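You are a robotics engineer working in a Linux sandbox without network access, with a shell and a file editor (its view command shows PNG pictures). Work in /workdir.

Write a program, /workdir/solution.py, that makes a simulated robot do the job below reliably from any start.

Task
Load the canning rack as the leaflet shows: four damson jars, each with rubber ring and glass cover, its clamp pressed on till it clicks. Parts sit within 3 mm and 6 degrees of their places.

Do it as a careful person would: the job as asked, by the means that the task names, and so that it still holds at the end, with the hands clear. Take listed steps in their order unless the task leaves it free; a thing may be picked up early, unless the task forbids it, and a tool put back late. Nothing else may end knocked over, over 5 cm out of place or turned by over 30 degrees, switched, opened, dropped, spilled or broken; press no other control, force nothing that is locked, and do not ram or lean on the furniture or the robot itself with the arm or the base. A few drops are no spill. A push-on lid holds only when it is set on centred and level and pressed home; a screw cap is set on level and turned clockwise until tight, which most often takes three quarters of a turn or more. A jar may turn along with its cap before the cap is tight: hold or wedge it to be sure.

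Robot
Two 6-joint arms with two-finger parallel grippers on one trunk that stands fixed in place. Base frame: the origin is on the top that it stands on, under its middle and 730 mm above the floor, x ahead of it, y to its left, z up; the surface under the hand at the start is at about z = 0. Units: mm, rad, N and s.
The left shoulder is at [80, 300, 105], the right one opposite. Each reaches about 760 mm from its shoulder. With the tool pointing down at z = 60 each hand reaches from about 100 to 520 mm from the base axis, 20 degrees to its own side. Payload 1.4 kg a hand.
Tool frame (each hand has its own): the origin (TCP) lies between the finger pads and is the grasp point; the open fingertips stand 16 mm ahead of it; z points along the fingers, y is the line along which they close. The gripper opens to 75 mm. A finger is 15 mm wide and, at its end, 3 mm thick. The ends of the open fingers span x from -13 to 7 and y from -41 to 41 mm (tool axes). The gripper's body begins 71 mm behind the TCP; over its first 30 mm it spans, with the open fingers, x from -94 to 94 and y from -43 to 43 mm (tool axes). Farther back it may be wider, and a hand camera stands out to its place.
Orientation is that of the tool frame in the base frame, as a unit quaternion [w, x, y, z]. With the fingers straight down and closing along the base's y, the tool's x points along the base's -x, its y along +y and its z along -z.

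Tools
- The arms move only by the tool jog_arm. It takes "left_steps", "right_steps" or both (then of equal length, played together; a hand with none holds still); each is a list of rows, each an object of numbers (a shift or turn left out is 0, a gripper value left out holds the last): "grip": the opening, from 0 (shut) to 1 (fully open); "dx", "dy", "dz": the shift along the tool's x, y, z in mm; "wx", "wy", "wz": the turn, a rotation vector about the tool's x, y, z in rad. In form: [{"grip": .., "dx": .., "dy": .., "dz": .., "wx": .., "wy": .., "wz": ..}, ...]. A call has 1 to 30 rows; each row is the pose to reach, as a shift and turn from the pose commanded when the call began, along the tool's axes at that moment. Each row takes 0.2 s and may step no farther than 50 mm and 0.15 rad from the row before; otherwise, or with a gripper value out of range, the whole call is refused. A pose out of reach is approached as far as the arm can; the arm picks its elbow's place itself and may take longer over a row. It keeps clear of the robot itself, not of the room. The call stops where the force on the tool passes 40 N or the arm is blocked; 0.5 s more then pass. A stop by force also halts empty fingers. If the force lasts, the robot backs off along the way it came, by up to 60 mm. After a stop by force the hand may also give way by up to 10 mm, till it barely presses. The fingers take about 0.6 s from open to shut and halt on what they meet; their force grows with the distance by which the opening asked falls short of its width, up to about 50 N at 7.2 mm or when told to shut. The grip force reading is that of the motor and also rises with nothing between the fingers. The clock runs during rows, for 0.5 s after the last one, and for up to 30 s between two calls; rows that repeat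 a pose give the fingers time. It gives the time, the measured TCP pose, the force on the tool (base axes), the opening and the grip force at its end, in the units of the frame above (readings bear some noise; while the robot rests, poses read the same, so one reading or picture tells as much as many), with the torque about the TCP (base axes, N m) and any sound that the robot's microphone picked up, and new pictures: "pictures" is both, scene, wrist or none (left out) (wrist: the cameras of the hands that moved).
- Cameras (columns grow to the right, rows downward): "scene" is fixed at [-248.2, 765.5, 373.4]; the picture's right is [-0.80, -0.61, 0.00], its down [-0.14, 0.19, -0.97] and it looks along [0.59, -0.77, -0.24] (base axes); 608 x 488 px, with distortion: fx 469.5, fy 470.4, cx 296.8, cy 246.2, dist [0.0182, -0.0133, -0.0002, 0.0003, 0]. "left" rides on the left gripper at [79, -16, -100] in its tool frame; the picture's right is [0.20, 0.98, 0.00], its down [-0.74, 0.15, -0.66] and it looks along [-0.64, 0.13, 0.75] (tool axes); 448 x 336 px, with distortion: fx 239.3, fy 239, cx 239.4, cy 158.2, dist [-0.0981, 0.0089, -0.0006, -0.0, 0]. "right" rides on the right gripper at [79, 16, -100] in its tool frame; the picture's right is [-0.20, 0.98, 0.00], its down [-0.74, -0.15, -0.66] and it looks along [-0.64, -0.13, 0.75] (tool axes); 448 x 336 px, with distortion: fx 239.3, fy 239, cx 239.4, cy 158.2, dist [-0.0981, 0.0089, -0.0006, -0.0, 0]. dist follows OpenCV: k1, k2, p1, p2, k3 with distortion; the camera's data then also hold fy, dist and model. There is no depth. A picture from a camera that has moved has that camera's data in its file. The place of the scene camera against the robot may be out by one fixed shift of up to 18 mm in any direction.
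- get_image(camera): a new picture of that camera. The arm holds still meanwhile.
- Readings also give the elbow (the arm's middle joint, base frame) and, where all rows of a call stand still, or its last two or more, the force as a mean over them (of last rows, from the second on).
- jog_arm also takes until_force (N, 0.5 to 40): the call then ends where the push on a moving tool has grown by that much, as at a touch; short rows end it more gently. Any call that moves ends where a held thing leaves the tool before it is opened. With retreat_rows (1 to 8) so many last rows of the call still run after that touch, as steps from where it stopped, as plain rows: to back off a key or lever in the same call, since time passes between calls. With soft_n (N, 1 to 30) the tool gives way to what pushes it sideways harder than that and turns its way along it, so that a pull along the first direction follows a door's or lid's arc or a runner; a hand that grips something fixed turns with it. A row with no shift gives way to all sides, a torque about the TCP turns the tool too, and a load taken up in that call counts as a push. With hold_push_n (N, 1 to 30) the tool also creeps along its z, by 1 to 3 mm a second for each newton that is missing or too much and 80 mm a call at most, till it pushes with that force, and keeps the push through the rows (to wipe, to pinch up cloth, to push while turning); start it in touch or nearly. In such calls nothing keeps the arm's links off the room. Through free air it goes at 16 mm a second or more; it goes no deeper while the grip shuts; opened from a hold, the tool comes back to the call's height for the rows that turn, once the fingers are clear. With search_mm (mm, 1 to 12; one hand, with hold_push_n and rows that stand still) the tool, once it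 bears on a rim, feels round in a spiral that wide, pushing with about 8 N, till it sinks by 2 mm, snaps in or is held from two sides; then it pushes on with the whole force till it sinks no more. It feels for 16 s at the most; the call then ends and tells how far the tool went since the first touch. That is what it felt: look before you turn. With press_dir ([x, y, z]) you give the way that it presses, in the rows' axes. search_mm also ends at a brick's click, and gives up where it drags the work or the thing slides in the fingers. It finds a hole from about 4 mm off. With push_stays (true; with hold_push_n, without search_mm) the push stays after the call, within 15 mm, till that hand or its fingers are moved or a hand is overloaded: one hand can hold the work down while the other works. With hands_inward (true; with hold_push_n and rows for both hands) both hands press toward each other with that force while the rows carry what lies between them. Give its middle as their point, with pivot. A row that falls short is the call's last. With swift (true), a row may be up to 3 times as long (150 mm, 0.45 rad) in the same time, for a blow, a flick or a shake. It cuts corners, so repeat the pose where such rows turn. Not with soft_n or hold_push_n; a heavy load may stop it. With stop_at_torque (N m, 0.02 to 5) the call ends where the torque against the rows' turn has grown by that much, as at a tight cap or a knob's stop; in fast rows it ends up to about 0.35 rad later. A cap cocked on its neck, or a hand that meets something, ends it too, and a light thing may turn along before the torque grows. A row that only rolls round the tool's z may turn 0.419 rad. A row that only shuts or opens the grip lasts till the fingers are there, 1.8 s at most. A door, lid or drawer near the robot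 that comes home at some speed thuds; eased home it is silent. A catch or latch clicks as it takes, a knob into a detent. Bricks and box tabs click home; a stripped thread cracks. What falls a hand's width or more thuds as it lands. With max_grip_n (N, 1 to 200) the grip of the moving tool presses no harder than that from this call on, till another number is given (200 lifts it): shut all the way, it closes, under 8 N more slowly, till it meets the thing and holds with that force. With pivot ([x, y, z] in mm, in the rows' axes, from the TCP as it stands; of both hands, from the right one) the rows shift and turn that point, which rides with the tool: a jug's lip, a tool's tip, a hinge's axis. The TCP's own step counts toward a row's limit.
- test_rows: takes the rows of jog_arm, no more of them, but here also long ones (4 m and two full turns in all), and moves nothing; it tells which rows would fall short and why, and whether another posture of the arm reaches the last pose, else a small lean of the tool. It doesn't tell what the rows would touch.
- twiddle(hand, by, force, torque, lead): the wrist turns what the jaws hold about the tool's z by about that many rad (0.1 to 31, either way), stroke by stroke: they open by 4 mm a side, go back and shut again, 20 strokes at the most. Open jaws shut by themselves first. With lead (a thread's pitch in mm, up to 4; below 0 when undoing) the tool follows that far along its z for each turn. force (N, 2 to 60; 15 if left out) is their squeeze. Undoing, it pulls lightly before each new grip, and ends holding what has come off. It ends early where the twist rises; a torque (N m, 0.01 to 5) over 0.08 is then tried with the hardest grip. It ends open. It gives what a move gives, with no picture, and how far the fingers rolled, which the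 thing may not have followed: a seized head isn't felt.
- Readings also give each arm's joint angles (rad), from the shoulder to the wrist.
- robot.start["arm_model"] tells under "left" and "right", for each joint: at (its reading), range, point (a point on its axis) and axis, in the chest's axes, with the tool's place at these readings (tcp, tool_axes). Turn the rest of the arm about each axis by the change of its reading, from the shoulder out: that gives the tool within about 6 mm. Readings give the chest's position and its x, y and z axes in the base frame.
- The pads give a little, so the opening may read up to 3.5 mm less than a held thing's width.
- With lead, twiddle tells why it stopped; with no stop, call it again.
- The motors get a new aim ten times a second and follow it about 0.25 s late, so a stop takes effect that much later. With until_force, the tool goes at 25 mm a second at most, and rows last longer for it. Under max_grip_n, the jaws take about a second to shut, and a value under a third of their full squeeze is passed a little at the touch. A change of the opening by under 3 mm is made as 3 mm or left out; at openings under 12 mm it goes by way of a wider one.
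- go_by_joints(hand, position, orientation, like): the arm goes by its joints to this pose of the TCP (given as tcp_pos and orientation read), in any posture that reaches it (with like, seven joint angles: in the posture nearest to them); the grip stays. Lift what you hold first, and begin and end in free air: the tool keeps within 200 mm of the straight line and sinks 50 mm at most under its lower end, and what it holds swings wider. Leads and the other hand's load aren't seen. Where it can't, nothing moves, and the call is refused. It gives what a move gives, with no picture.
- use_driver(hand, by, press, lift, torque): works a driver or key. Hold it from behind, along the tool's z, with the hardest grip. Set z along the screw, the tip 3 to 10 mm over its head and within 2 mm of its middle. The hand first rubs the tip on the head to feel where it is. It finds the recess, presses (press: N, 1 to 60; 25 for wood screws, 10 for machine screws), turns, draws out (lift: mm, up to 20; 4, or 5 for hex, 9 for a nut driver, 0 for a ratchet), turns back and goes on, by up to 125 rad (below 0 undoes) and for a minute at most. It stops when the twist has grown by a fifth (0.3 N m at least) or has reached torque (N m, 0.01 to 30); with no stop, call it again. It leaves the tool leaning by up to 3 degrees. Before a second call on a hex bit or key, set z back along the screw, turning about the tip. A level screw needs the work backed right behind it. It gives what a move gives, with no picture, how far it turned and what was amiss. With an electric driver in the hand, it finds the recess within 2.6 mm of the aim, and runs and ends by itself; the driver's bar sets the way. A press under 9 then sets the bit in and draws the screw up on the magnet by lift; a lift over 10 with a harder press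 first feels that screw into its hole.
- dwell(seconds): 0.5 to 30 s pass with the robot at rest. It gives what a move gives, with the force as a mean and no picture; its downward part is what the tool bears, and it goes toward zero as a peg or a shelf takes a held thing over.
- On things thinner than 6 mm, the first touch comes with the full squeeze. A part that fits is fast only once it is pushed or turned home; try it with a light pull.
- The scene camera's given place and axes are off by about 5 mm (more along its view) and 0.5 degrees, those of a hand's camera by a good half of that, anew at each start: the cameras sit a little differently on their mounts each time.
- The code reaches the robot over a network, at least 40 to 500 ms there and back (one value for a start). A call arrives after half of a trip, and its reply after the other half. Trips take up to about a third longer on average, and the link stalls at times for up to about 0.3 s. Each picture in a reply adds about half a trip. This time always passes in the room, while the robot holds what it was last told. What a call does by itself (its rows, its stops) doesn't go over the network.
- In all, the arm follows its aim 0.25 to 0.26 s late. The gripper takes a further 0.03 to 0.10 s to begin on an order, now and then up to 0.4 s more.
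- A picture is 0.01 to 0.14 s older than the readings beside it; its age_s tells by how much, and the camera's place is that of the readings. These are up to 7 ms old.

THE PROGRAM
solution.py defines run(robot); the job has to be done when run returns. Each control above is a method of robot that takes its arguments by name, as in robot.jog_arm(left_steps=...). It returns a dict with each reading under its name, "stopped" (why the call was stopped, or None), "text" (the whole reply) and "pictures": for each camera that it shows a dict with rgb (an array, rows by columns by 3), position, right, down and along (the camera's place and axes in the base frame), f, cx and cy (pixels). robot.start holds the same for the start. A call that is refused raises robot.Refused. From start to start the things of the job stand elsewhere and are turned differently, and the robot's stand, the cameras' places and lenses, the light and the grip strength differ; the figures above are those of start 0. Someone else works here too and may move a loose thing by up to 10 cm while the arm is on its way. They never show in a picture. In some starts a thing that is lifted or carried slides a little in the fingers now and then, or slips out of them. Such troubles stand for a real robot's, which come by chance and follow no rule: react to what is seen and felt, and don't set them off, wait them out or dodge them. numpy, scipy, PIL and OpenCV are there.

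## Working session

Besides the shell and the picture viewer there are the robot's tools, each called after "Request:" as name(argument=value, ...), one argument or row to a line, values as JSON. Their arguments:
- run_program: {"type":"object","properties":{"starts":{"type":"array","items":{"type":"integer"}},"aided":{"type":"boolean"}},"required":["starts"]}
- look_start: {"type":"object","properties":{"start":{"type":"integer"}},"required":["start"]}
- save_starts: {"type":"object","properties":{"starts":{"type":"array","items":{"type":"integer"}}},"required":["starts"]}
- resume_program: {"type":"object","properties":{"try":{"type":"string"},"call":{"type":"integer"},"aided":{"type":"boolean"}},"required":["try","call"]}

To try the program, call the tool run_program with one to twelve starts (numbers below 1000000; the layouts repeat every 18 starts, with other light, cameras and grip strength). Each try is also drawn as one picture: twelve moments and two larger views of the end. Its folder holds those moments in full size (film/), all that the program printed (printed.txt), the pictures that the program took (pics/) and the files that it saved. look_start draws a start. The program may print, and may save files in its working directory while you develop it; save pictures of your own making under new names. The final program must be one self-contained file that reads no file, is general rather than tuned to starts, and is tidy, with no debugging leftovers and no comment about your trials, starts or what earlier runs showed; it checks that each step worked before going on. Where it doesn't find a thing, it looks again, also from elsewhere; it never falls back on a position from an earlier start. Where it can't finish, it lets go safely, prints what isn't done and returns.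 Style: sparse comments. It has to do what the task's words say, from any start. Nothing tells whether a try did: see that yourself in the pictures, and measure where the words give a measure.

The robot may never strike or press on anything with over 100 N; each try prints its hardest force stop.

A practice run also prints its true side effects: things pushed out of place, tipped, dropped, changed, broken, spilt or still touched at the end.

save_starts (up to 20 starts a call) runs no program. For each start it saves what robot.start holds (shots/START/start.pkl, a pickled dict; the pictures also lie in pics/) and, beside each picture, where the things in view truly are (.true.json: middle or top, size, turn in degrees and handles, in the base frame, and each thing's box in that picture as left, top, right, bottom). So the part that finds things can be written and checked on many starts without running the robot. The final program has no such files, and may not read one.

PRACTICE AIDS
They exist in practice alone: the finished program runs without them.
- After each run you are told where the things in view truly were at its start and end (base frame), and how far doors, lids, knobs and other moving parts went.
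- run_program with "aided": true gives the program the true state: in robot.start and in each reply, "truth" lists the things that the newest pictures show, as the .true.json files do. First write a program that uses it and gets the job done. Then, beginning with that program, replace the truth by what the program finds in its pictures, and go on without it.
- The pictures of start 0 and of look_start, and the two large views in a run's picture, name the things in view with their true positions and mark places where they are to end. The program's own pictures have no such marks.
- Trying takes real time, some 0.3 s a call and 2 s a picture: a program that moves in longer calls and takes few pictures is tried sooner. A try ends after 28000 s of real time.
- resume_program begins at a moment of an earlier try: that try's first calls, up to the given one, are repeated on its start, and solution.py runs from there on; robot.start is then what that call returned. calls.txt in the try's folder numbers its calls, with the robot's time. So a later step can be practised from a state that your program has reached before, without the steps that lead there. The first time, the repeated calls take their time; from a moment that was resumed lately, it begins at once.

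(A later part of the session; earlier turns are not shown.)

```bash
cd /workdir && wc -l src/*.py && cat dev/build.sh && cat src/a_kin.py src/b_arm.py
```

```text
   195 src/a_kin.py
   250 src/b_arm.py
   219 src/c_view.py
   147 src/d_rack.py
   133 src/e_room.py
   264 src/f_things.py
   173 src/g_bench.py
   176 src/h_find.py
   102 src/h_plan.py
   254 src/i_hands.py
   364 src/j_job.py
     9 src/z_run.py
  2286 total
#!/bin/sh
# build.sh [extra files]: dev build (extra files may override run)
cd /workdir
cat src/*.py dev/aid.py "$@" dev/rec.py > solution.py
(cat src/*.py; echo 'say=note=keep=TRUTH=lambda *a,**k:None') > dev/lib.py
python3 -m py_compile solution.py
"""Loads the canning rack: four jars, then their rings, covers and clamps."""
import re
from collections import Counter
from copy import copy
from functools import lru_cache
from itertools import combinations, product

import cv2
import numpy as np
from scipy import ndimage
from scipy.optimize import least_squares, linear_sum_assignment
from scipy.spatial.transform import Rotation

UP = np.array([0., 0., 1.])
DOWN = np.diag([-1., 1., -1.])


class Trouble(Exception):
    """A step did not work out."""


class Missing(Trouble):
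    """A part is not where it was thought to be."""


class Moved(Trouble):
    """A part was found, but lies too differently for the plan."""


# ---------------------------------------------------------------- geometry

def norm(v):
    return np.sqrt(np.einsum('...i,...i', v, v))


def unit(v):
    v = np.asarray(v, float)
    return v / np.maximum(norm(v), 1e-9)[..., None]


def turn(vec):
    vec = np.asarray(vec, float)
    return Rotation.from_rotvec(vec.reshape(-1, 3)).as_matrix().reshape(vec.shape + (3,))


def turn_vec(R):
    return Rotation.from_matrix(R.reshape(-1, 3, 3)).as_rotvec().reshape(R.shape[:-1])


def about(axis, angle):
    angle = np.asarray(angle, float)
    i, j = (axis + 1) % 3, (axis + 2) % 3
    R = np.zeros(angle.shape + (3, 3))
    R[..., axis, axis] = 1
    R[..., i, i] = R[..., j, j] = np.cos(angle)
    R[..., j, i] = np.sin(angle)
    R[..., i, j] = -R[..., j, i]
    return R


def frame(p=(0, 0, 0), R=np.eye(3)):
    p, R = np.asarray(p, float), np.asarray(R, float)
    T = np.zeros(np.broadcast_shapes(p.shape[:-1], R.shape[:-2]) + (4, 4))
    T[..., :3, :3], T[..., :3, 3], T[..., 3, 3] = R, p, 1
    return T


def pos(T):
    return T[..., :3, 3]


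def rot(T):
    return T[..., :3, :3]


def inv(T):
    R = rot(T).swapaxes(-1, -2)
    return frame(-(R @ pos(T)[..., None])[..., 0], R)


def apply(T, points):
    """Points (n, 3) carried by one frame or a stack of frames."""
    return np.asarray(points, float) @ rot(T).swapaxes(-1, -2) + pos(T)[..., None, :]


def shifted(T, by):
    return frame(pos(T) + by, rot(T))


def blend(A, B, u):
    u = np.asarray(u, float)[..., None]
    return frame(pos(A) + u * (pos(B) - pos(A)), turn(u * turn_vec(rot(B) @ rot(A).T)) @ rot(A))


def angle_between(a, b):
    return np.degrees(np.arccos(np.clip(np.sum(unit(a) * unit(b), -1), -1, 1)))


def aligning(a, b):
    """The smallest rotation that takes direction a to direction b."""
    return turn(unit(np.cross(a, b)) * np.radians(angle_between(a, b))[..., None])


def wrap(angle, period=2 * np.pi):
    return (angle + period / 2) % period - period / 2


def circle(radius, z=0., n=48):
    t = np.arange(n) * 2 * np.pi / n
    return np.c_[radius * np.cos(t), radius * np.sin(t), np.full(n, float(z))]


def tool_axes(yaw, pitch=0., roll=0.):
    """Fingers leaning by pitch towards the heading yaw, then rolled (degrees)."""
    return about(2, np.radians(yaw)) @ about(1, -np.radians(pitch)) @ DOWN @ about(2, np.radians(roll))


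# -------------------------------------------------------------- kinematics
# Six right-handed joint angles, all zero with the upper arm up and the tool down.

UPPER_ARM = np.array([0., 0., 264.])
FOREARM = np.array([245., 0., 60.])
WRIST = np.array([0., 0., -74.])
HAND = np.array([-44., 0., -166.3])
JOINT_LOW = np.array([-2.45, -1.45, -1.48, -3.0, -1.46, -2.0])
JOINT_HIGH = np.array([2.45, 1.95, 1.42, -.075, 1.46, 2.0])


def links(base, a):
    """Places of shoulder, elbow, wrist pitch joint and wrist centre, and the tool's frame."""
    R = rot(base) @ about(2, a[..., 0])
    shoulder = pos(base) + 20 * R[..., 0]
    elbow = shoulder + R @ about(1, a[..., 1]) @ UPPER_ARM
    pitch = elbow + R @ about(1, a[..., 1] + a[..., 2]) @ FOREARM
    R = R @ about(1, a[..., 1] + a[..., 2] + a[..., 3])
    centre = pitch + R @ WRIST
    ahead = R[..., 0]
    R = R @ about(0, a[..., 4]) @ about(2, a[..., 5])
    return shoulder, elbow, pitch, centre, ahead, frame(centre + R @ HAND, R @ DOWN)


def forward(base, a):
    return links(base, a)[-1]


def inverse(base, T):
    """Joint angles for tool frames; NaN where they are out of reach."""
    T = inv(base) @ T
    M = rot(T) @ DOWN
    w = pos(T) - M @ HAND
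    swing = np.arctan2(w[..., 1], w[..., 0])
    N = about(2, -swing) @ M
    pitch = np.arctan2(N[..., 0, 2], N[..., 2, 2])
    x = norm(w[..., :2]) - 20 - WRIST[2] * np.sin(pitch)
    z = w[..., 2] - WRIST[2] * np.cos(pitch)
    upper, fore, d = norm(UPPER_ARM), norm(FOREARM), np.hypot(x, z)
    with np.errstate(invalid='ignore'):
        lean = np.arctan2(x, z) - np.arccos((upper ** 2 + d ** 2 - fore ** 2) / (2 * upper * d))
    dip = np.arctan2(FOREARM[2], FOREARM[0]) - np.arctan2(z - upper * np.cos(lean), x - upper * np.sin(lean))
    return np.stack([swing, lean, dip - lean, pitch - dip, -np.arcsin(np.clip(N[..., 1, 2], -1, 1)),
                     np.arctan2(N[..., 1, 0], N[..., 1, 1])], -1)


def joint_lines(base, a):
    shoulder, elbow, pitch, centre, ahead, T = links(base, a)
    side = (rot(base) @ about(2, a[..., 0]))[..., 1]
    zero = np.zeros_like(side)
    return (np.stack([zero + pos(base), shoulder, elbow, pitch, centre, centre], -2),
            np.stack([zero + base[:3, 2], side, side, side, ahead, -rot(T)[..., 2]], -2), T)


def jacobian(base, a, point):
    points, axes, _ = joint_lines(base, a)
    return np.cross(axes, point - points).T


def shifting(base, a, shift):
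    """The turns of the joints, within a limit, that shift the tool a little without turning it."""
    points, axes, T = joint_lines(base, np.nan_to_num(a))
    J = np.concatenate([np.cross(axes, pos(T)[..., None, :] - points) / 1000, axes], -1)
    d = np.linalg.solve(J @ J.swapaxes(-1, -2) + 1e-4 * np.eye(6), J[..., :3] @ shift[:, None] / 1000)[..., 0]
    return d / np.maximum(1, np.abs(d).max(-1, keepdims=True) / .15)


def gravity_torque(base, a, load=0.):
    """Rough weight torque on each joint (N m), with a load in kg."""
    points, axes, T = joint_lines(base, a)
    p = [points[..., i, :] for i in range(6)]
    masses = [(1, 1.47, (p[1] + p[2]) / 2), (2, .98, (p[2] + p[3]) / 2), (3, .47, .3 * p[3] + .7 * p[4]),
              (4, .4, p[4] + rot(T) @ [0, 0, 20.]), (5, .7, p[4] + rot(T) @ [-10, 0, 80.]), (5, load, pos(T))]
    total = 0
    for last, mass, at in masses:
        arm = np.cross(at[..., None, :] - points, [0, 0, -9.81e-3 * mass])
        total = total + np.sum(arm * axes, -1) * (np.arange(6) <= last)
    return total


# ------------------------------------------------------------------- an arm

FRICTION_LAG = np.radians([.3, .95, .85, .9, .7, .75])
GEAR_PLAY = np.radians([.17, 0, 0, .06, .1, .13])
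SAG = np.radians([0, .03, .01, .3, .6, 3.])
SERVO_STIFFNESS = np.array([80., 80., 80., 10., 10., 10.])
OPENING = 75.
TOUCH = 11.


class Arm:
    """One arm. Poses and angles here are the true ones, as far as the calibration tells."""

    def __init__(self, robot, side):
        self.robot, self.side = robot, side
        self.sign = 1 if side == 'left' else -1
        self.base = self.nominal_base = frame([60., 300. * self.sign, 105.])
        self.offsets, self.shift = np.zeros(6), np.zeros(3)
        s = self.sign
        axes = np.array([[.204 * s, .979, 0], [-.739, .154 * s, -.656], [-.643, .133 * s, .754]]).T
        self.nominal_mount = frame([78.8, -16.3 * s, -100.2], Rotation.from_matrix(axes).as_matrix())
        self.mount = self.nominal_mount
        self.home = inverse(self.base, frame([398, 294 * s, 122], DOWN))
        self.parked = np.radians([60. * s, -8, -8, -30, 0, 0])
        self.barred, self.shunned, self.aim = np.zeros((0, 6)), [], None
        self.held, self.tint = None, np.zeros(3)
        self.play = np.zeros(6)
        self.read = self.view = None
        self.sounds, self.stop = '', None
        self.take(robot.start)
        self.command = self.read.copy()
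        self.doubt = 1.

    def take(self, reply):
        key = self.side + '_'
        q, s = reply[key + 'joint angles'], self.sign
        a = np.array([-s * q[0], q[1], q[3] - np.pi / 2, q[4] - np.pi / 2, s * (q[5] - np.pi / 2), s * q[6]])
        p = pos(forward(self.nominal_base, a))
        J = jacobian(self.nominal_base, a, p)
        a += J.T @ np.linalg.solve(J @ J.T + 300. ** 2 * np.eye(3), reply[key + 'tcp_pos'] - p)
        if self.read is not None:
            self.play = np.clip(self.play - (a - self.read), -GEAR_PLAY, GEAR_PLAY)
        self.read = a
        self.gap = reply[key + 'finger_gap']
        self.force, self.torque = (np.array(reply[key + name], float) for name in ('force', 'wrist_torque'))
        self.sounds += ' '.join(re.findall(r'heard:.*', reply['text']))

    def bend(self, a):
        return SAG * gravity_torque(self.base, a, self.held.mass if self.held else 0.)

    @property
    def uncorrected(self):
        return self.read + self.play + self.bend(self.read)

    def error(self, reading):
        return self.offsets + shifting(self.base, reading, self.shift)

    @property
    def angles(self):
        return self.uncorrected + self.error(self.uncorrected)

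    @property
    def pose(self):
        return forward(self.base, self.angles)

    def reading(self, a, rounds=1):
        r = a - self.error(a - self.offsets)
        for _ in range(rounds - 1):
            r = .3 * r + .7 * (a - self.error(r))
        return r

    def to_read(self, a):
        r = self.reading(a, 8)
        return r - self.bend(r)

    def room(self, a):
        """How far (rad) the nearest joint is from its end; negative out of range."""
        room, there = np.full(a.shape[:-1], -1.), ~np.isnan(a).any(-1)
        r = self.reading(a[there])
        room[there] = np.minimum(r - JOINT_LOW, JOINT_HIGH - r).min(-1)
        return room

    def solve(self, T):
        return inverse(self.base, T)

    def line(self, start, goal):
        n = 2 + int(max(norm(pos(goal) - pos(start)) / 6, norm(turn_vec(rot(goal) @ rot(start).T)) / .04))
        return self.solve(blend(start, goal, np.linspace(0, 1, n)))

    def send(self, commands, grip=None, **options):
        """Play joint commands as rows; tells whether all of them ran."""
        commands = np.clip(np.atleast_2d(commands), JOINT_LOW - .03, JOINT_HIGH + .03)
        chain = [self.command]
        for c in commands:
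            step = inv(forward(self.base, chain[-1])) @ forward(self.base, c)
            n = 1 + int(max(norm(pos(step)) / 46, norm(turn_vec(rot(step))) / .14))
            chain += list(np.linspace(chain[-1], c, n + 1)[1:])
        for first in range(1, len(chain), 30):
            part = np.array(chain[first:first + 30])
            steps = inv(forward(self.base, self.command)) @ forward(self.base, part)
            rows = [dict(zip(('dx', 'dy', 'dz', 'wx', 'wy', 'wz'), row))
                    for row in np.c_[pos(steps), turn_vec(rot(steps))].tolist()]
            if grip is not None:
                rows[0]['grip'] = float(np.clip(grip / OPENING, 0, 1))
            reply = self.robot.jog_arm(**{self.side + '_steps': rows}, **options)
            self.take(reply)
            self.stop = reply['stopped']
            if self.stop or 'out of reach' in reply['text']:
                if 'would meet' in reply['text']:
                    self.barred = np.r_[self.barred, [self.angles + .17 * unit(part[-1] - self.read)]]
                way = np.linspace(np.r_[[self.command], part[:-1]], part, 12).reshape(-1, 6)
                here = pos(forward(self.base, self.read))
                self.command = way[np.argmin(norm(pos(forward(self.base, way)) - here))]
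                if not self.stop or 'the measured one' in self.stop or norm(pos(forward(self.base, self.command)) - here) > 20:
                    self.command = self.read.copy()
                self.doubt = 1.
                if self.held:
                    self.take(self.robot.dwell(seconds=1.))
                    self.check_hold()
                return False
            self.command = part[-1]
            self.check_hold()
        return True

    def check_hold(self):
        thing = self.held
        if thing and self.gap < thing.width - 2.5 - thing.width / 10:
            thing.T = self.pose @ inv(thing.hold)
            self.held = thing.hold = None
            raise Missing(f'the {thing.name} slipped out')

    def drive(self, targets, hold=1, touching=False, **options):
        """Follow joint readings, leading each joint by its friction."""
        at, lead, run = self.read.copy(), np.zeros(6), np.zeros(6)
        start, commands = at.copy(), []
        for target in targets:
            move = target - at
            going = np.abs(move) > 1e-3
            run = np.where(going, np.where(move * run > 0, run, 0) + move, run)
            lead = np.where(going, np.sign(move), lead)
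            at = np.where(going, target, at)
            commands.append(at + lead * FRICTION_LAG)
        done = self.send(commands + commands[-1:] * hold, **options)
        if done and not touching and norm(self.force) < TOUCH:
            miss = self.read - at
            sliding = (np.abs(run) > .015) | ((lead != 0) & (np.abs(self.read - start) > .002) & (miss * lead > 0))
            stuck = (lead != 0) & (miss * lead < 0)
            self.command = self.command + np.where(sliding | stuck, max(self.doubt, .6) * miss, 0)
            self.doubt *= .7
        return done

    def follow(self, path, speed=35., **options):
        """Along true joint angles, easing in and out; speed in mm a row."""
        path = np.r_[[self.angles], path]
        T = forward(self.base, path)
        spin = norm(turn_vec(rot(T[1:]) @ rot(T[:-1]).swapaxes(-1, -2)))
        swing = np.abs(np.diff(path, axis=0)).max(1)
        along = np.r_[0, np.cumsum(np.maximum(norm(np.diff(pos(T), axis=0)), 280 * np.maximum(spin, swing)) + 1e-6)]
        n = int(along[-1] / speed) + 1
        weights = np.r_[.5, np.ones(n - 1), .5, .2] if n > 1 else np.array([.7, .3])
        marks = np.cumsum(weights) / weights.sum() * along[-1]
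        targets = np.stack([np.interp(marks, along, path[:, j]) for j in range(6)], 1)
        targets = self.to_read(targets)
        targets[-1] += GEAR_PLAY * np.sign(targets[-1] - targets[max(len(targets) - 3, 0)])
        return self.drive(targets, **options)

    def straight(self, goal, speed=20., **options):
        path = self.line(self.pose, goal)[1:]
        if np.any(self.room(path) < -.06):
            raise Trouble('out of reach')
        return self.follow(path, speed, **options)

    def settle(self, goal, point=(0, 0, 0), across=.8, height=1.5, tilt=1.2, tries=9):
        """Nudge the joints until a point of the tool is where the goal has it."""
        target = apply(goal, [point])[0]
        whole = self.solve(goal)
        for k in range(tries):
            T = self.pose
            error = target - apply(T, [point])[0]
            off = np.degrees(norm(turn_vec(rot(goal) @ rot(T).T)))
            if max(norm(error[:2]) / across, abs(error[2]) / height) < 1 + k / 10 and off < tilt + .15 * k:
                return True
            if norm(self.force) > TOUCH:
                break
            if (off > tilt + .15 * k or norm(error) > 6) and not np.isnan(whole).any():
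                move = whole - self.angles
                move *= np.abs(move) > np.radians([.12, .15, .2, .3, .3, .4])
            else:
                J = jacobian(self.base, self.angles, target)
                move, best = None, np.inf
                scale = np.array([1, 1, across / height])
                for n in (1, 2, 3):
                    for joints in map(list, combinations(range(5), n)):
                        d = np.linalg.lstsq(J[:, joints] * scale[:, None], error * scale, rcond=None)[0]
                        jitter = .003 * norm(J[:, joints].T * scale)
                        cost = (norm((J[:, joints] @ d - error) * scale) ** 2 + jitter @ jitter
                                + 3000 * np.sum((d - np.nan_to_num(whole - self.angles)[joints]) ** 2)
                                - 3000 * np.sum(np.nan_to_num(whole - self.angles)[joints] ** 2))
                        if cost < best:
                            move, best = np.zeros(6), cost
                            move[joints] = d
            self.nudge(move)
        return False

    def nudge(self, move, **options):
        slack = np.where(np.abs(move) > 1e-3, self.play + GEAR_PLAY * np.sign(move), 0)
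        return self.drive([self.read + move + slack], **options)

    def above(self, goal, rise):
        """The pose from which the shoulder alone lowers the tool by about rise onto the goal."""
        a = self.solve(goal)
        if np.isnan(a).any():
            raise Trouble('out of reach')
        a[1] -= rise / max(norm(jacobian(self.base, a, pos(goal))[:, 1]), 150)
        return forward(self.base, a)

    def sink(self, depth, **options):
        """Down by the shoulder alone, which keeps the other joints' friction out of it."""
        lever = max(norm(jacobian(self.base, self.angles, pos(self.pose))[:, 1]), 150)
        steps = np.linspace(0, depth / lever, 2 + int(abs(depth) / 4))[1:]
        return self.drive(self.read + np.outer(steps, np.eye(6)[1]), **options)

    def press(self, point, newtons):
        """Presses down at a point, each joint aiming as far ahead as its share of the load will bend it."""
        torque = -jacobian(self.base, self.angles, point)[2] / 1000
        lag = FRICTION_LAG * np.tanh(torque / .02)
        self.send([self.read + lag + force * torque / SERVO_STIFFNESS for force in newtons])

    def ease(self):
        """Takes the push off whatever the hand bears on."""
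        for _ in range(5):
            if norm(self.force) > 8:
                _, axes, T = joint_lines(self.base, self.angles)
                load = self.force @ jacobian(self.base, self.angles, pos(T)) / 1000 + axes @ self.torque
                self.send([self.command + .7 * load / SERVO_STIFFNESS] * 2)

    def grip(self, gap, squeeze=200):
        reply = self.robot.jog_arm(**{self.side + '_steps': [{'grip': float(np.clip(gap / OPENING, 0, 1))}] * 3},
                                   max_grip_n=squeeze)
        self.take(reply)
        return self.gap

    def look(self):
        reply = self.robot.get_image(camera=self.side)
        if self.side + '_joint angles' in reply:
            self.take(reply)
        self.view = View(reply['pictures'][self.side], self)
        return self.view
```

```bash
cd /workdir && cat src/c_view.py src/d_rack.py src/e_room.py
```

```text
# ----------------------------------------------------------------- pictures

# Finger points: (tool x, distance outwards from the pad, tool z).
FINGER_SECTIONS = np.array([[[6.3, 0, 15.5], [6.3, 2.5, 15.5], [-6.5, 0, 15.5], [-6.5, 2.5, 15.5]],
                            [[6.3, 1, -12], [6.3, 7.3, -12], [-33, 1, -12], [-33, 4, -12]],
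                            [[6.3, 3, -62], [6.3, 28.5, -62], [-78, 3, -62], [-60, 24, -62]]])
FINGER_OUTLINES = {-1: [[-52.3, 2.5, -36], [-7.2, -.15, 14], [5.6, .26, 15.15], [6.2, 2.5, 15.3], [6.3, 7.3, -12],
                        [5.9, 25.1, -53.8], [6.1, 25, -62]],
                   1: [[5.5, 23.6, -68], [6.1, 23, -50.9], [6.6, 21.6, -47], [6.4, 7.1, -12], [6.3, 2.35, 15.2],
                       [5.3, .07, 15.4], [-6.8, .06, 14.55], [-54.9, 4, -34]]}


def finger_points(points, side, gap):
    return (np.asarray(points, float) + [0, gap / 2, 0]) * [1, side, 1]


class View:
    """A hand camera's picture with the camera's frame."""

    def __init__(self, picture, arm):
        self.rgb = np.asarray(picture['rgb'])
        self.K = np.array([[picture['f'], 0, picture['cx']],
                           [0, picture.get('fy', picture['f']), picture['cy']], [0, 0, 1.]])
        self.dist = np.array(picture.get('dist', np.zeros(5)), float)
        self.arm, self.gap, self.uncorrected, self.held = arm, arm.gap, arm.uncorrected, arm.held
        self.update()

    @property
    def log(self):
        return np.log(self.rgb.astype(np.float32) + 16)

    def update(self):
        self.tool = forward(self.arm.base, self.uncorrected + self.arm.error(self.uncorrected))
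        self.camera = self.tool @ self.arm.mount
        self.free = np.zeros(self.rgb.shape[:2], np.uint8)
        self.free[3:246, 3:-3] = 1
        for side, k in product((-1, 1), (0, 1)):
            corners = finger_points(FINGER_SECTIONS[k:k + 2].reshape(-1, 3), side, self.gap)
            fine = np.linspace(corners[:, None], corners[None], 5).reshape(-1, 3)
            hull = cv2.convexHull(np.round(self.project(fine, self.arm.mount)).astype(np.int32))
            cv2.fillConvexPoly(self.free, hull, 0)
        self.free = cv2.erode(self.free, np.ones((3, 3), np.uint8))

    def project(self, points, camera=None):
        camera = self.camera if camera is None else camera
        X = (np.asarray(points, float) - pos(camera)) @ rot(camera)
        z = np.maximum(X[..., 2], 1e-3)
        x, y = X[..., 0] / z, X[..., 1] / z
        r = np.minimum(x * x + y * y, 3)
        k1, k2, p1, p2, k3 = self.dist
        g = 1 + r * (k1 + r * (k2 + r * k3))
        return np.stack([(x * g + 2 * p1 * x * y + p2 * (r + 2 * x * x)) * self.K[0, 0] + self.K[0, 2],
                         (y * g + p1 * (r + 2 * y * y) + 2 * p2 * x * y) * self.K[1, 1] + self.K[1, 2]], -1)

    def rays(self, uv):
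        uv = np.asarray(uv, float)
        flat = cv2.undistortPointsIter(uv.reshape(-1, 1, 2), self.K, self.dist, None, None, (3, 20, 1e-9))
        rays = np.c_[flat.reshape(-1, 2), np.ones(len(flat))] @ rot(self.camera).T
        return rays.reshape(uv.shape[:-1] + (3,))

    def on_level(self, uv, z):
        d = self.rays(uv)
        return pos(self.camera) + d * ((z - self.camera[2, 3]) / np.minimum(d[..., 2], -1e-3))[..., None]

    def without(self, points):
        """This view with the part of the picture that some points span left out."""
        view = copy(self)
        view.free = self.free.copy()
        if np.min((points - pos(self.camera)) @ self.camera[:3, 2]) < 30:
            return view
        hull = cv2.convexHull(np.round(np.clip(self.project(points), -999, 999)).astype(np.int32))
        cv2.fillConvexPoly(view.free, hull, 0)
        cv2.polylines(view.free, [hull], True, 0, 5)
        return view

    def without_held(self):
        return self.without(apply(self.tool @ inv(self.held.hold), self.held.corners)) if self.held else self

    def shifted(self, by):
        view = copy(self)
        view.camera = shifted(self.camera, by)
        return view

    def open_at(self, uv):
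        """Whether pixels show the room rather than the hand."""
        return sample(self.free, uv) > 0


def sample(image, uv):
    flat = np.clip(uv, -9, 9999).reshape(-1, 2).astype(np.float32)
    n = len(flat)
    flat = np.r_[flat, np.zeros((-n % 512 if n else 512, 2), np.float32)].reshape(-1, 512, 2)
    out = cv2.remap(image, flat, None, cv2.INTER_LINEAR, borderMode=cv2.BORDER_REPLICATE)
    return out.reshape((-1,) + image.shape[2:])[:n].reshape(uv.shape[:-1] + image.shape[2:])


# An outline is an array of rows: point, tangent and the colour step expected on crossing it
# from the tangent's right to its left in the picture (zero for a step of any kind).

ANY_STEP = np.zeros(3)
BRIGHTER = np.ones(3) / 3


def along_lines(corners, step=ANY_STEP, spacing=2.5):
    rows = []
    for a, b in zip(np.asarray(corners, float), np.asarray(corners, float)[1:]):
        n = max(int(norm(b - a) / spacing), 2)
        u = (np.arange(n)[:, None] + .7) / (n + .4)
        rows.append(np.c_[a + u * (b - a), np.tile(np.r_[unit(b - a), step], (n, 1))])
    return np.concatenate(rows)


def along_circle(radius, z, step=ANY_STEP, n=64):
    p = circle(radius, z, n)
    return np.c_[p, unit(np.cross(UP, p)), np.tile(step, (n, 1))]


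def place_outline(view, outline, T):
    """Pixels and unit normals of an outline."""
    uv = view.project(apply(T, outline[:, :3]))
    t = unit(view.project(apply(T, outline[:, :3] + .2 * outline[:, 3:6])) - uv)
    return uv, np.stack([t[..., 1], -t[..., 0]], -1)


def step_strength(change, expected):
    if expected.any():
        return np.einsum('...i,...i', change, expected.astype(np.float32))
    r, g, b = np.moveaxis(change, -1, 0)
    return np.sqrt(((r + g + b) / 3) ** 2 + (r - g) ** 2 + (g - b) ** 2 + (b - r) ** 2)


@lru_cache(24)
def slopes(view, blur):
    gy, gx = np.gradient(cv2.GaussianBlur(view.log, (0, 0), blur) * blur, axis=(0, 1))
    return gx, gy


def support(view, outline, uv, normals, blur, cap=.06, strict=.7):
    x, y = (sample(g, uv) for g in slopes(view, blur))
    nx, ny = normals[..., :1].astype(np.float32), normals[..., 1:].astype(np.float32)
    across = step_strength(x * nx + y * ny, outline[:, 6:])
    along = np.abs(step_strength(x * ny - y * nx, outline[:, 6:]))
    seen = view.open_at(uv)
    return (np.tanh((across - strict * along) / cap) * seen).sum(-1) / np.maximum(seen.sum(-1), .5 * len(outline))


def edge_score(view, outline, frames, blur=1., **how):
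    """Mean support, 0 to 1, that the picture gives an outline at each of many frames."""
    parts = np.array_split(frames, 1 + len(frames) * len(outline) // 100000)
    return np.concatenate([support(view, outline, *place_outline(view, outline, part), blur, **how) for part in parts])


def nearest_edges(smooth, uv, normals, expected, reach):
    t = np.arange(-reach - 1, reach + 1.01, .5)
    profile = sample(smooth, uv[:, None] + normals[:, None] * t[:, None])
    g = step_strength(profile[:, 2:] - profile[:, :-2], expected[:, None])
    a, b, c, t = g[:, :-2], g[:, 1:-1], g[:, 2:], t[2:-2]
    merit = np.where((b >= a) & (b >= c) & (b > 0), np.tanh(b / .08) * np.exp(-.6 * (t / reach) ** 2), 0)
    rows, k = np.arange(len(uv)), merit.argmax(1)
    a, b, c = a[rows, k], b[rows, k], c[rows, k]
    offset = t[k] + .5 * np.clip((a - c) / (2 * (a - 2 * b + c) - 1e-9), -1, 1)
    return offset, np.where(merit[rows, k] > 0, np.tanh((b / .025) ** 2), 0)


def moved(T, x, pivot):
    """T shifted by x[:3] and turned by x[3:] (degrees) about the pivot."""
    R = turn(np.radians(x[..., 3:]))
    return frame(pivot + x[..., :3] + R @ (pos(T) - pivot), R @ rot(T))


def fit_outline(views, outline_of, start, spread, reaches, pivot, guess, trust=1.):
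    """Move a frame until its outline lies on the edges in the views.

    spread is a 6 x k matrix whose columns are the expected ways (mm, degrees) off from start, and trust
    weighs the edges against it. Returns the frame and the share of the outline that found an edge."""
    spread = np.diag(spread) if np.ndim(spread) == 1 else spread
    smooth = [cv2.GaussianBlur(view.log, (0, 0), .7) for view in views]
    k = spread.shape[1]
    x = np.linalg.lstsq(spread, guess, rcond=None)[0]
    for reach in reaches:
        frames = moved(start, np.r_[[x], x + .01 * np.eye(k)] @ spread.T, pivot)
        rates, offsets, weights, total = [], [], [], 0
        for view, image in zip(views, smooth):
            outline = outline_of(view, frames[0])
            total += len(outline)
            uv, n = place_outline(view, outline, frames)
            seen = view.open_at(uv[0])
            offset, weight = nearest_edges(image, uv[0, seen], n[0, seen], outline[seen, 6:], reach)
            rates.append(np.sum((uv[1:] - uv[0]) * n[0], -1).T[seen] / .01)
            offsets.append(offset)
            weights.append(weight)
        J, offset, weight = map(np.concatenate, (rates, offsets, weights))
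        d = np.zeros(k)
        for scale in np.array([1, .6, .4, .3, .3]) * reach:
            w = weight / (1 + ((J @ d - offset) / scale) ** 2) ** 2
            d = np.linalg.solve(J.T @ (J * w[:, None]) + np.eye(k), J.T @ (w * offset) - x)
        x = x + d
    share = np.sum(weight / (1 + ((J @ d - offset) / .8) ** 4)) / max(len(offset), .4 * total, 1)
    firmness = J.T @ (J * w[:, None])
    x = np.linalg.solve(firmness + np.eye(k) / trust, firmness @ x + x)
    return moved(start, spread @ x, pivot), share


def find_mount(views):
    """The camera's place on the hand, from the open fingers in several pictures."""
    view = copy(views[0])
    arm = view.arm
    view.rgb = np.mean([v.rgb for v in views], 0)
    view.camera, view.free = arm.nominal_mount, np.ones_like(view.free)
    outline = np.concatenate([along_lines(finger_points(corners, side * arm.sign, view.gap), -arm.sign * BRIGHTER)
                              for side, corners in FINGER_OUTLINES.items()])
    steps = np.arange(-8, 8.1)
    shifts = np.array(list(product(steps, steps, steps[::2]))) @ rot(view.camera).T
    best = shifts[edge_score(view, outline, frame(shifts), 1.5, cap=.15).argmax()]
    T, share = fit_outline([view], lambda *_: outline, frame(), [3, 3, 3, .25, .25, .25], (4, 3, 2, 2),
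                           pos(view.camera), np.r_[best, 0, 0, 0])
    return inv(T) @ arm.nominal_mount, share


# ----------------------------------------------------------------- the rack
# Its frame lies on the plate's middle with the handles along y.

BOARD_Z = 12.
PLATE_Z = 18.
PLATE_RADIUS = 112.
HOLE_PITCH = 16.58
CUP_RADIUS, CUP_HEIGHT = 30.3, 17.
CUPS = np.array([[x, y, 0] for x in (52.6, -52.6) for y in (52.6, -52.6)])
RACK_OUTLINE = np.concatenate([along_circle(PLATE_RADIUS, 0, n=200)]
                              + [along_circle(CUP_RADIUS + 1.5, CUP_HEIGHT, n=60) + np.r_[c, np.zeros(6)] for c in CUPS])


def plate_holes(view, middle, half):
    """Dark dots on the plate's level around a place."""
    g = np.arange(-half, half, .75)
    X, Y = np.meshgrid(g + middle[0], g + middle[1], indexing='ij')
    uv = view.project(np.stack([X, Y, np.full_like(X, PLATE_Z)], -1))
    s = 2 / .75
    gx, gy = np.gradient(cv2.GaussianBlur(sample(view.log.mean(2), uv), (0, 0), s))
    (xx, xy), yy = np.gradient(gx), np.gradient(gy, axis=1)
    both = (xx + yy) * s * s
    low = both / 2 - np.sqrt(((xx - yy) / 2) ** 2 + xy ** 2) * s * s
    peak = (low == ndimage.maximum_filter(low, 11)) & (low > .008) & (low > .31 * both) & view.open_at(uv)
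    i, j = np.array(np.nonzero(peak[1:-1, 1:-1])) + 1

    def finer(a, b, c):
        return .75 * np.clip((a - c) / (2 * (a - 2 * b + c) - 1e-12), -1, 1)

    return np.c_[X[i, j] + finer(both[i - 1, j], both[i, j], both[i + 1, j]),
                 Y[i, j] + finer(both[i, j - 1], both[i, j], both[i, j + 1])]


def square_lattice(dots):
    """The most dots that lie on a square lattice, and their places in it."""
    best = (np.zeros((0, 2)), np.zeros((0, 2)))
    whole = np.c_[dots, np.ones(len(dots))]
    done = np.zeros(len(dots), bool)
    for seed, dot in enumerate(dots):
        near = (dots - dot)[np.abs(norm(dots - dot) - HOLE_PITCH) < 3.5]
        if done[seed] or len(near) < 3:
            continue
        R = about(2, np.angle(np.sum(np.exp(4j * np.arctan2(near[:, 1], near[:, 0])))) / 4)[:2, :2]
        ij = np.round(near @ R / HOLE_PITCH)
        good = (np.abs(ij).sum(1) == 1) & (norm(near @ R - ij * HOLE_PITCH) < 4)
        if good.sum() < 3 or np.linalg.matrix_rank(ij[good]) < 2:
            continue
        H = np.linalg.inv(np.r_[np.c_[np.linalg.lstsq(ij[good], near[good], rcond=None)[0].T, dot], [[0, 0, 1]]])
        for radius in (2.5, 4, 6, 9, 13):
            u = whole @ H.T
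            u = u[:, :2] / u[:, 2:]
            ij = np.round(u)
            good = (norm(u - ij) < (.14 if radius < 9 else .08)) & (norm(ij) < radius)
            if good.sum() < 6:
                break
            if radius < 4 or good.sum() < 14:
                H = np.r_[np.linalg.lstsq(whole[good], ij[good], rcond=None)[0].T, [[0, 0, 1]]]
            else:
                H = cv2.findHomography(dots[good], ij[good], 0)[0]
            if H is None:
                break
        else:
            done |= good & (good.sum() > 40)
            if good.sum() > len(best[0]):
                best = (dots[good], ij[good])
    return best


def plate_pose(view, points, uv, start):
    fit = least_squares(lambda x: (view.project(apply(moved(start, x, pos(start)), points)) - uv).ravel(),
                        np.zeros(6), loss='soft_l1', f_scale=.3)
    return moved(start, fit.x, pos(start)), np.sqrt(np.mean(fit.fun ** 2))


def sight_rack(view, expected=None):
    """The rack's frame as this view has it (turned by some quarter turns, if not expected), or None."""
    if expected is None:
        dots = plate_holes(view, view.on_level(np.array([224., 90.]), PLATE_Z), 260)
    else:
        dots = plate_holes(view, pos(expected), 160)
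    dots, ij = square_lattice(dots)
    if len(dots) < 25 or np.ptp(ij, axis=0).min() < 5:
        return None
    ij = ij - np.round(ij.mean(0))
    points = np.c_[ij * HOLE_PITCH, np.zeros(len(ij))]
    A = np.linalg.lstsq(np.c_[points[:, :2], np.ones(len(ij))], dots, rcond=None)[0]
    start = frame(np.r_[A[2], PLATE_Z], about(2, np.arctan2(A[0, 1] - A[1, 0], A[0, 0] + A[1, 1])))
    T, error = plate_pose(view, points, view.project(np.c_[dots, np.full(len(dots), PLATE_Z)]), start)
    shifts = np.array(list(product(range(-5, 6), range(-5, 6), [0])))
    outside = np.sum(norm(ij - shifts[:, None, :2]) > 6.3, 1)
    frames = T @ frame(shifts * HOLE_PITCH)
    scores = edge_score(view, RACK_OUTLINE, frames) - .03 * outside
    first, second = np.argsort(-scores)[:2]
    if error > .6 or scores[first] < scores[second] + .08:
        return None
    T = frames[first]
    if expected is not None:
        T = max((T @ frame(R=about(2, k * np.pi / 2)) for k in range(4)), key=lambda F: F[:3, 0] @ expected[:3, 0])
    return T


def track_rack(view, expected):
    """The rack's frame from a few of the plate's holes, given that it is within 6 mm of the expected one."""
    dots = plate_holes(view, pos(expected), 115)
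    dots = np.c_[dots, np.full(len(dots), PLATE_Z)]
    own = apply(inv(expected), dots)[:, :2]
    off = wrap(own, HOLE_PITCH)
    votes = (norm(off[:, None] - off) < 1.3) & (norm(own) < 108) & (norm(off) < 6.5)
    if len(dots) == 0 or votes.sum(1).max() < max(8, len(dots) / 5):
        return None
    good = votes[votes.sum(1).argmax()]
    points, uv = np.c_[own - off, np.zeros(len(own))][good], view.project(dots[good])
    spread = np.array([5, 5, 1, .3, .3, .5])
    fit = least_squares(lambda x: np.r_[(view.project(apply(moved(expected, x * spread, pos(expected)), points))
                                         - uv).ravel() / .5, x], np.zeros(6), loss='soft_l1')
    return moved(expected, fit.x * spread, pos(expected))


ARM_ERRORS = np.array([.6, .4, .4, 2.5, 2.5, 2.5, 30, 30, 30, .6, .6])


def calibrate(arms, sightings, rack):
    """Fit each arm's errors and the rack's frame to (view, rack in camera) pairs.

    The arms read their tools' places about right in their home posture."""
    groups = [(arm, [(view.uncorrected, seen) for view, seen in sightings if view.arm is arm]) for arm in arms]
    groups = [(arm, np.array([p[0] for p in pairs]), np.array([p[1] for p in pairs])) for arm, pairs in groups if pairs]
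    heading = np.arctan2(rack[1, 0], rack[0, 0])

    def rack_at(x):
        return frame([rack[0, 3] + x[0], rack[1, 3] + x[1], PLATE_Z], about(2, heading + np.radians(x[2])))

    def misses(x):
        rows = [x[:3] / 50, x[3:]]
        for (arm, readings, seen), own in zip(groups, x[3:].reshape(len(groups), -1) * ARM_ERRORS):
            arm.offsets, arm.shift = np.radians(own[:6]), own[6:9]
            arm.base = arm.nominal_base @ frame(R=turn(np.radians(np.r_[own[9:], 0])))
            off = inv(rack_at(x)) @ forward(arm.base, readings + arm.error(readings)) @ arm.mount @ seen
            rows.append(np.c_[pos(off) / .7, np.degrees(turn_vec(rot(off))) / .17].ravel())
            home = forward(arm.base, arm.home + arm.error(arm.home))
            rows.append(pos(home - forward(arm.nominal_base, arm.home)) / 3)
        return np.concatenate(rows)

    x = least_squares(misses, np.zeros(3 + len(ARM_ERRORS) * len(groups)), loss='soft_l1', f_scale=2.).x
    return rack_at(x), np.sqrt(np.mean(misses(x) ** 2))


# ------------------------------------------------------------ keeping clear

class Solid:
    """A box with rounded upright edges; with no half sides, a cylinder."""

    def __init__(self, T, low, high, radius=0., half=(0, 0)):
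        self.back = inv(T @ frame([0, 0, (low + high) / 2]))
        self.radius, self.half = radius, np.r_[half, (high - low) / 2]

    def distance(self, points):
        def beyond(a, b):
            return np.sqrt(np.maximum(a, 0) ** 2 + np.maximum(b, 0) ** 2) + np.minimum(np.maximum(a, b), 0)

        x, y, z = np.abs(rot(self.back) @ np.reshape(points, (-1, 3)).T + self.back[:3, 3:]) - self.half[:, None]
        return beyond(beyond(x, y) - self.radius, z).reshape(np.shape(points)[:-1])


def hand_balls(gap):
    """Balls (x, y, z, radius) that fill the hand, in the tool's frame."""
    sections = np.r_[np.linspace(*FINGER_SECTIONS[:2], 5), np.linspace(*FINGER_SECTIONS[1:], 5)[1:]]
    skin = np.linspace(sections[:, :2], sections[:, 2:], 5).reshape(-1, 3)
    fingers = np.concatenate([finger_points(skin, side, gap) for side in (-1, 1)])
    body = [[x, y, z, radius] for x, z, radius in ((-88, -62, 12), (-76, -84, 20), (-44, -84, 20), (-12, -84, 20))
            for y in np.linspace(-1, 1, 4) * max(gap / 2 + 8, 26)]
    return np.r_[np.c_[fingers, np.zeros(len(fingers))], body, [[-44, 0, -120, 36], [15, 0, -118, 16], [45, 0, -116, 16]]]


def arm_balls(arm, a, gap, extra=None):
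    """Centres (..., n, 3) and radii of balls that fill an arm and what it holds."""
    shoulder, elbow, pitch, centre, ahead, T = links(arm.base, a)
    hand = np.r_[hand_balls(gap), [np.r_[pos(arm.nominal_mount) - 10 * arm.nominal_mount[:3, 2], 25]]]
    if extra is not None:
        hand = np.r_[hand, extra]
    big = [(centre, 40), (centre + 45 * ahead, 38), ((centre + pitch) / 2 + 40 * ahead, 38), (pitch, 42)]
    big += [(elbow + u * (pitch - elbow), 45) for u in (0, .25, .5, .75)]
    big += [(shoulder + u * (elbow - shoulder), 42) for u in (.3, .55, .8)]
    return (np.concatenate([apply(T, hand[:, :3]), np.stack([b[0] for b in big], -2)], -2),
            np.r_[hand[:, 3], [b[1] for b in big]])


MAST = np.array([[32., 0, 10], [-114, 0, 314]])


def rod_distance(points, a, b):
    a, b = a[..., None, :], b[..., None, :]
    u = np.clip(np.sum((points - a) * (b - a), -1) / np.sum((b - a) ** 2, -1), 0, 1)
    return norm(points - a - u[..., None] * (b - a))


def body_distance(arm, a):
    """The room that is left before the arm's controller stops it short of the robot's own body."""
    shoulder, elbow, pitch, centre, _, T = links(arm.nominal_base, arm.reading(a))
    hand = apply(T, [[-35, 0, -63], [92, -18 * arm.sign, -106], [-41, 0, -147]])
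    post = pos(arm.nominal_base)
    wrist = np.concatenate([hand, np.stack([centre, pitch], -2)], -2)
    return np.concatenate([rod_distance(wrist, *MAST) - [111, 53, 85, 98, 118],
                           150 * norm(a[..., None, :] - arm.barred) - 25,
                           rod_distance(hand, shoulder, elbow) - [118, 60, 92],
                           rod_distance(hand, post * [1, 1, 0], post - [0, 0, 7]) - [144, 86, 118]], -1).min(-1)


class Space:
    """What one arm has to keep clear of."""

    def __init__(self, arm, solids, other, gap=None, held=None):
        self.arm, self.solids, self.held = arm, solids, held
        self.post = Solid(arm.base, -105, 50, 52)
        self.gap = arm.gap if gap is None else gap
        centres, radii = other
        self.other = np.c_[centres, radii + 70][radii > 0]

    def clearance(self, a):
        centres, radii = arm_balls(self.arm, np.nan_to_num(a), self.gap, self.held)
        clear = 2 * body_distance(self.arm, np.nan_to_num(a))
        clear = np.minimum(clear, (self.post.distance(centres[..., :-3, :]) - radii[:-3]).min(-1))
        for group in (radii == 0, radii > 0):
            points = centres[..., group, :]
            middle = points.reshape(-1, 3).mean(0)
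            span = norm(points - middle).max() + radii[group].max() + 40
            for solid in self.solids:
                if solid.distance(middle) < span:
                    clear = np.minimum(clear, (solid.distance(points) - radii[group]).min(-1))
        big = centres[..., radii > 0, None, :]
        apart = norm(big - self.other[:, :3]) - radii[radii > 0, None] - self.other[:, 3]
        return np.where(np.isnan(a).any(-1), -99, np.minimum(clear, apart.min((-1, -2))))

    def passable(self, corners, margin, ends):
        """Whether a chain of joint poses keeps the margin, less near ends that are tighter."""
        path = joint_path(corners)
        tips = pos(forward(self.arm.base, path))
        need = np.full(len(path), float(margin))
        for end, clear in ends:
            need = np.minimum(need, clear - 1.5 + .2 * norm(tips - end))
        return all(np.all(self.clearance(path[k::3]) > need[k::3]) for k in (1, 0, 2) if k < len(path))

    def route(self, start, goal, rng):
        """Joint poses leading from start to goal, or None."""
        ends = [(pos(forward(self.arm.base, a)), float(self.clearance(a))) for a in (start, goal)]

        def raised(a, lift, fold):
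            b = a + np.array([0, -lift - fold, fold * .8, .2 * fold + .6 * lift, 0, 0])
            r = self.arm.reading(b)
            return b + np.clip(r, JOINT_LOW + .05, JOINT_HIGH - .05) - r

        tries = [[start, goal]]
        for fold, lift in sorted(product((0, .2, .45), (.08, .16, .26, .4, .6)), key=lambda t: 1.5 * t[0] + t[1]):
            tries += [[start, raised(start, lift, fold), raised(goal, lift, fold), goal]]
        for corners in tries:
            if self.passable(corners, 16, ends):
                return joint_path(corners)
        trees = [[[start]], [[goal]]]
        for k in range(1200):
            margin = max(16 - k / 80, 7)
            own, facing = trees[k % 2], trees[1 - k % 2]
            chain = own[rng.integers(len(own))]
            step = raised(chain[-1] + rng.normal(0, rng.uniform(.03, .35), 6), rng.uniform(0, .3), rng.uniform(-.15, .2))
            if self.passable([chain[-1], step], margin, ends):
                own.append(chain + [step])
                nearest = min(facing, key=lambda c: norm(c[-1] - step))
                if self.passable([step, nearest[-1]], margin, ends):
                    corners = (own[-1] + nearest[::-1])[::1 - 2 * (k % 2)]
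                    for i in range(len(corners) - 2, 0, -1):
                        if self.passable([corners[i - 1], corners[i + 1]], margin, ends):
                            del corners[i]
                    return joint_path(corners)
        return None


def joint_path(corners, step=.025):
    return np.concatenate([np.linspace(a, b, 1 + int(np.abs(b - a).max() / step), endpoint=False)
                           for a, b in zip(corners, corners[1:])] + [[corners[-1]]])
```

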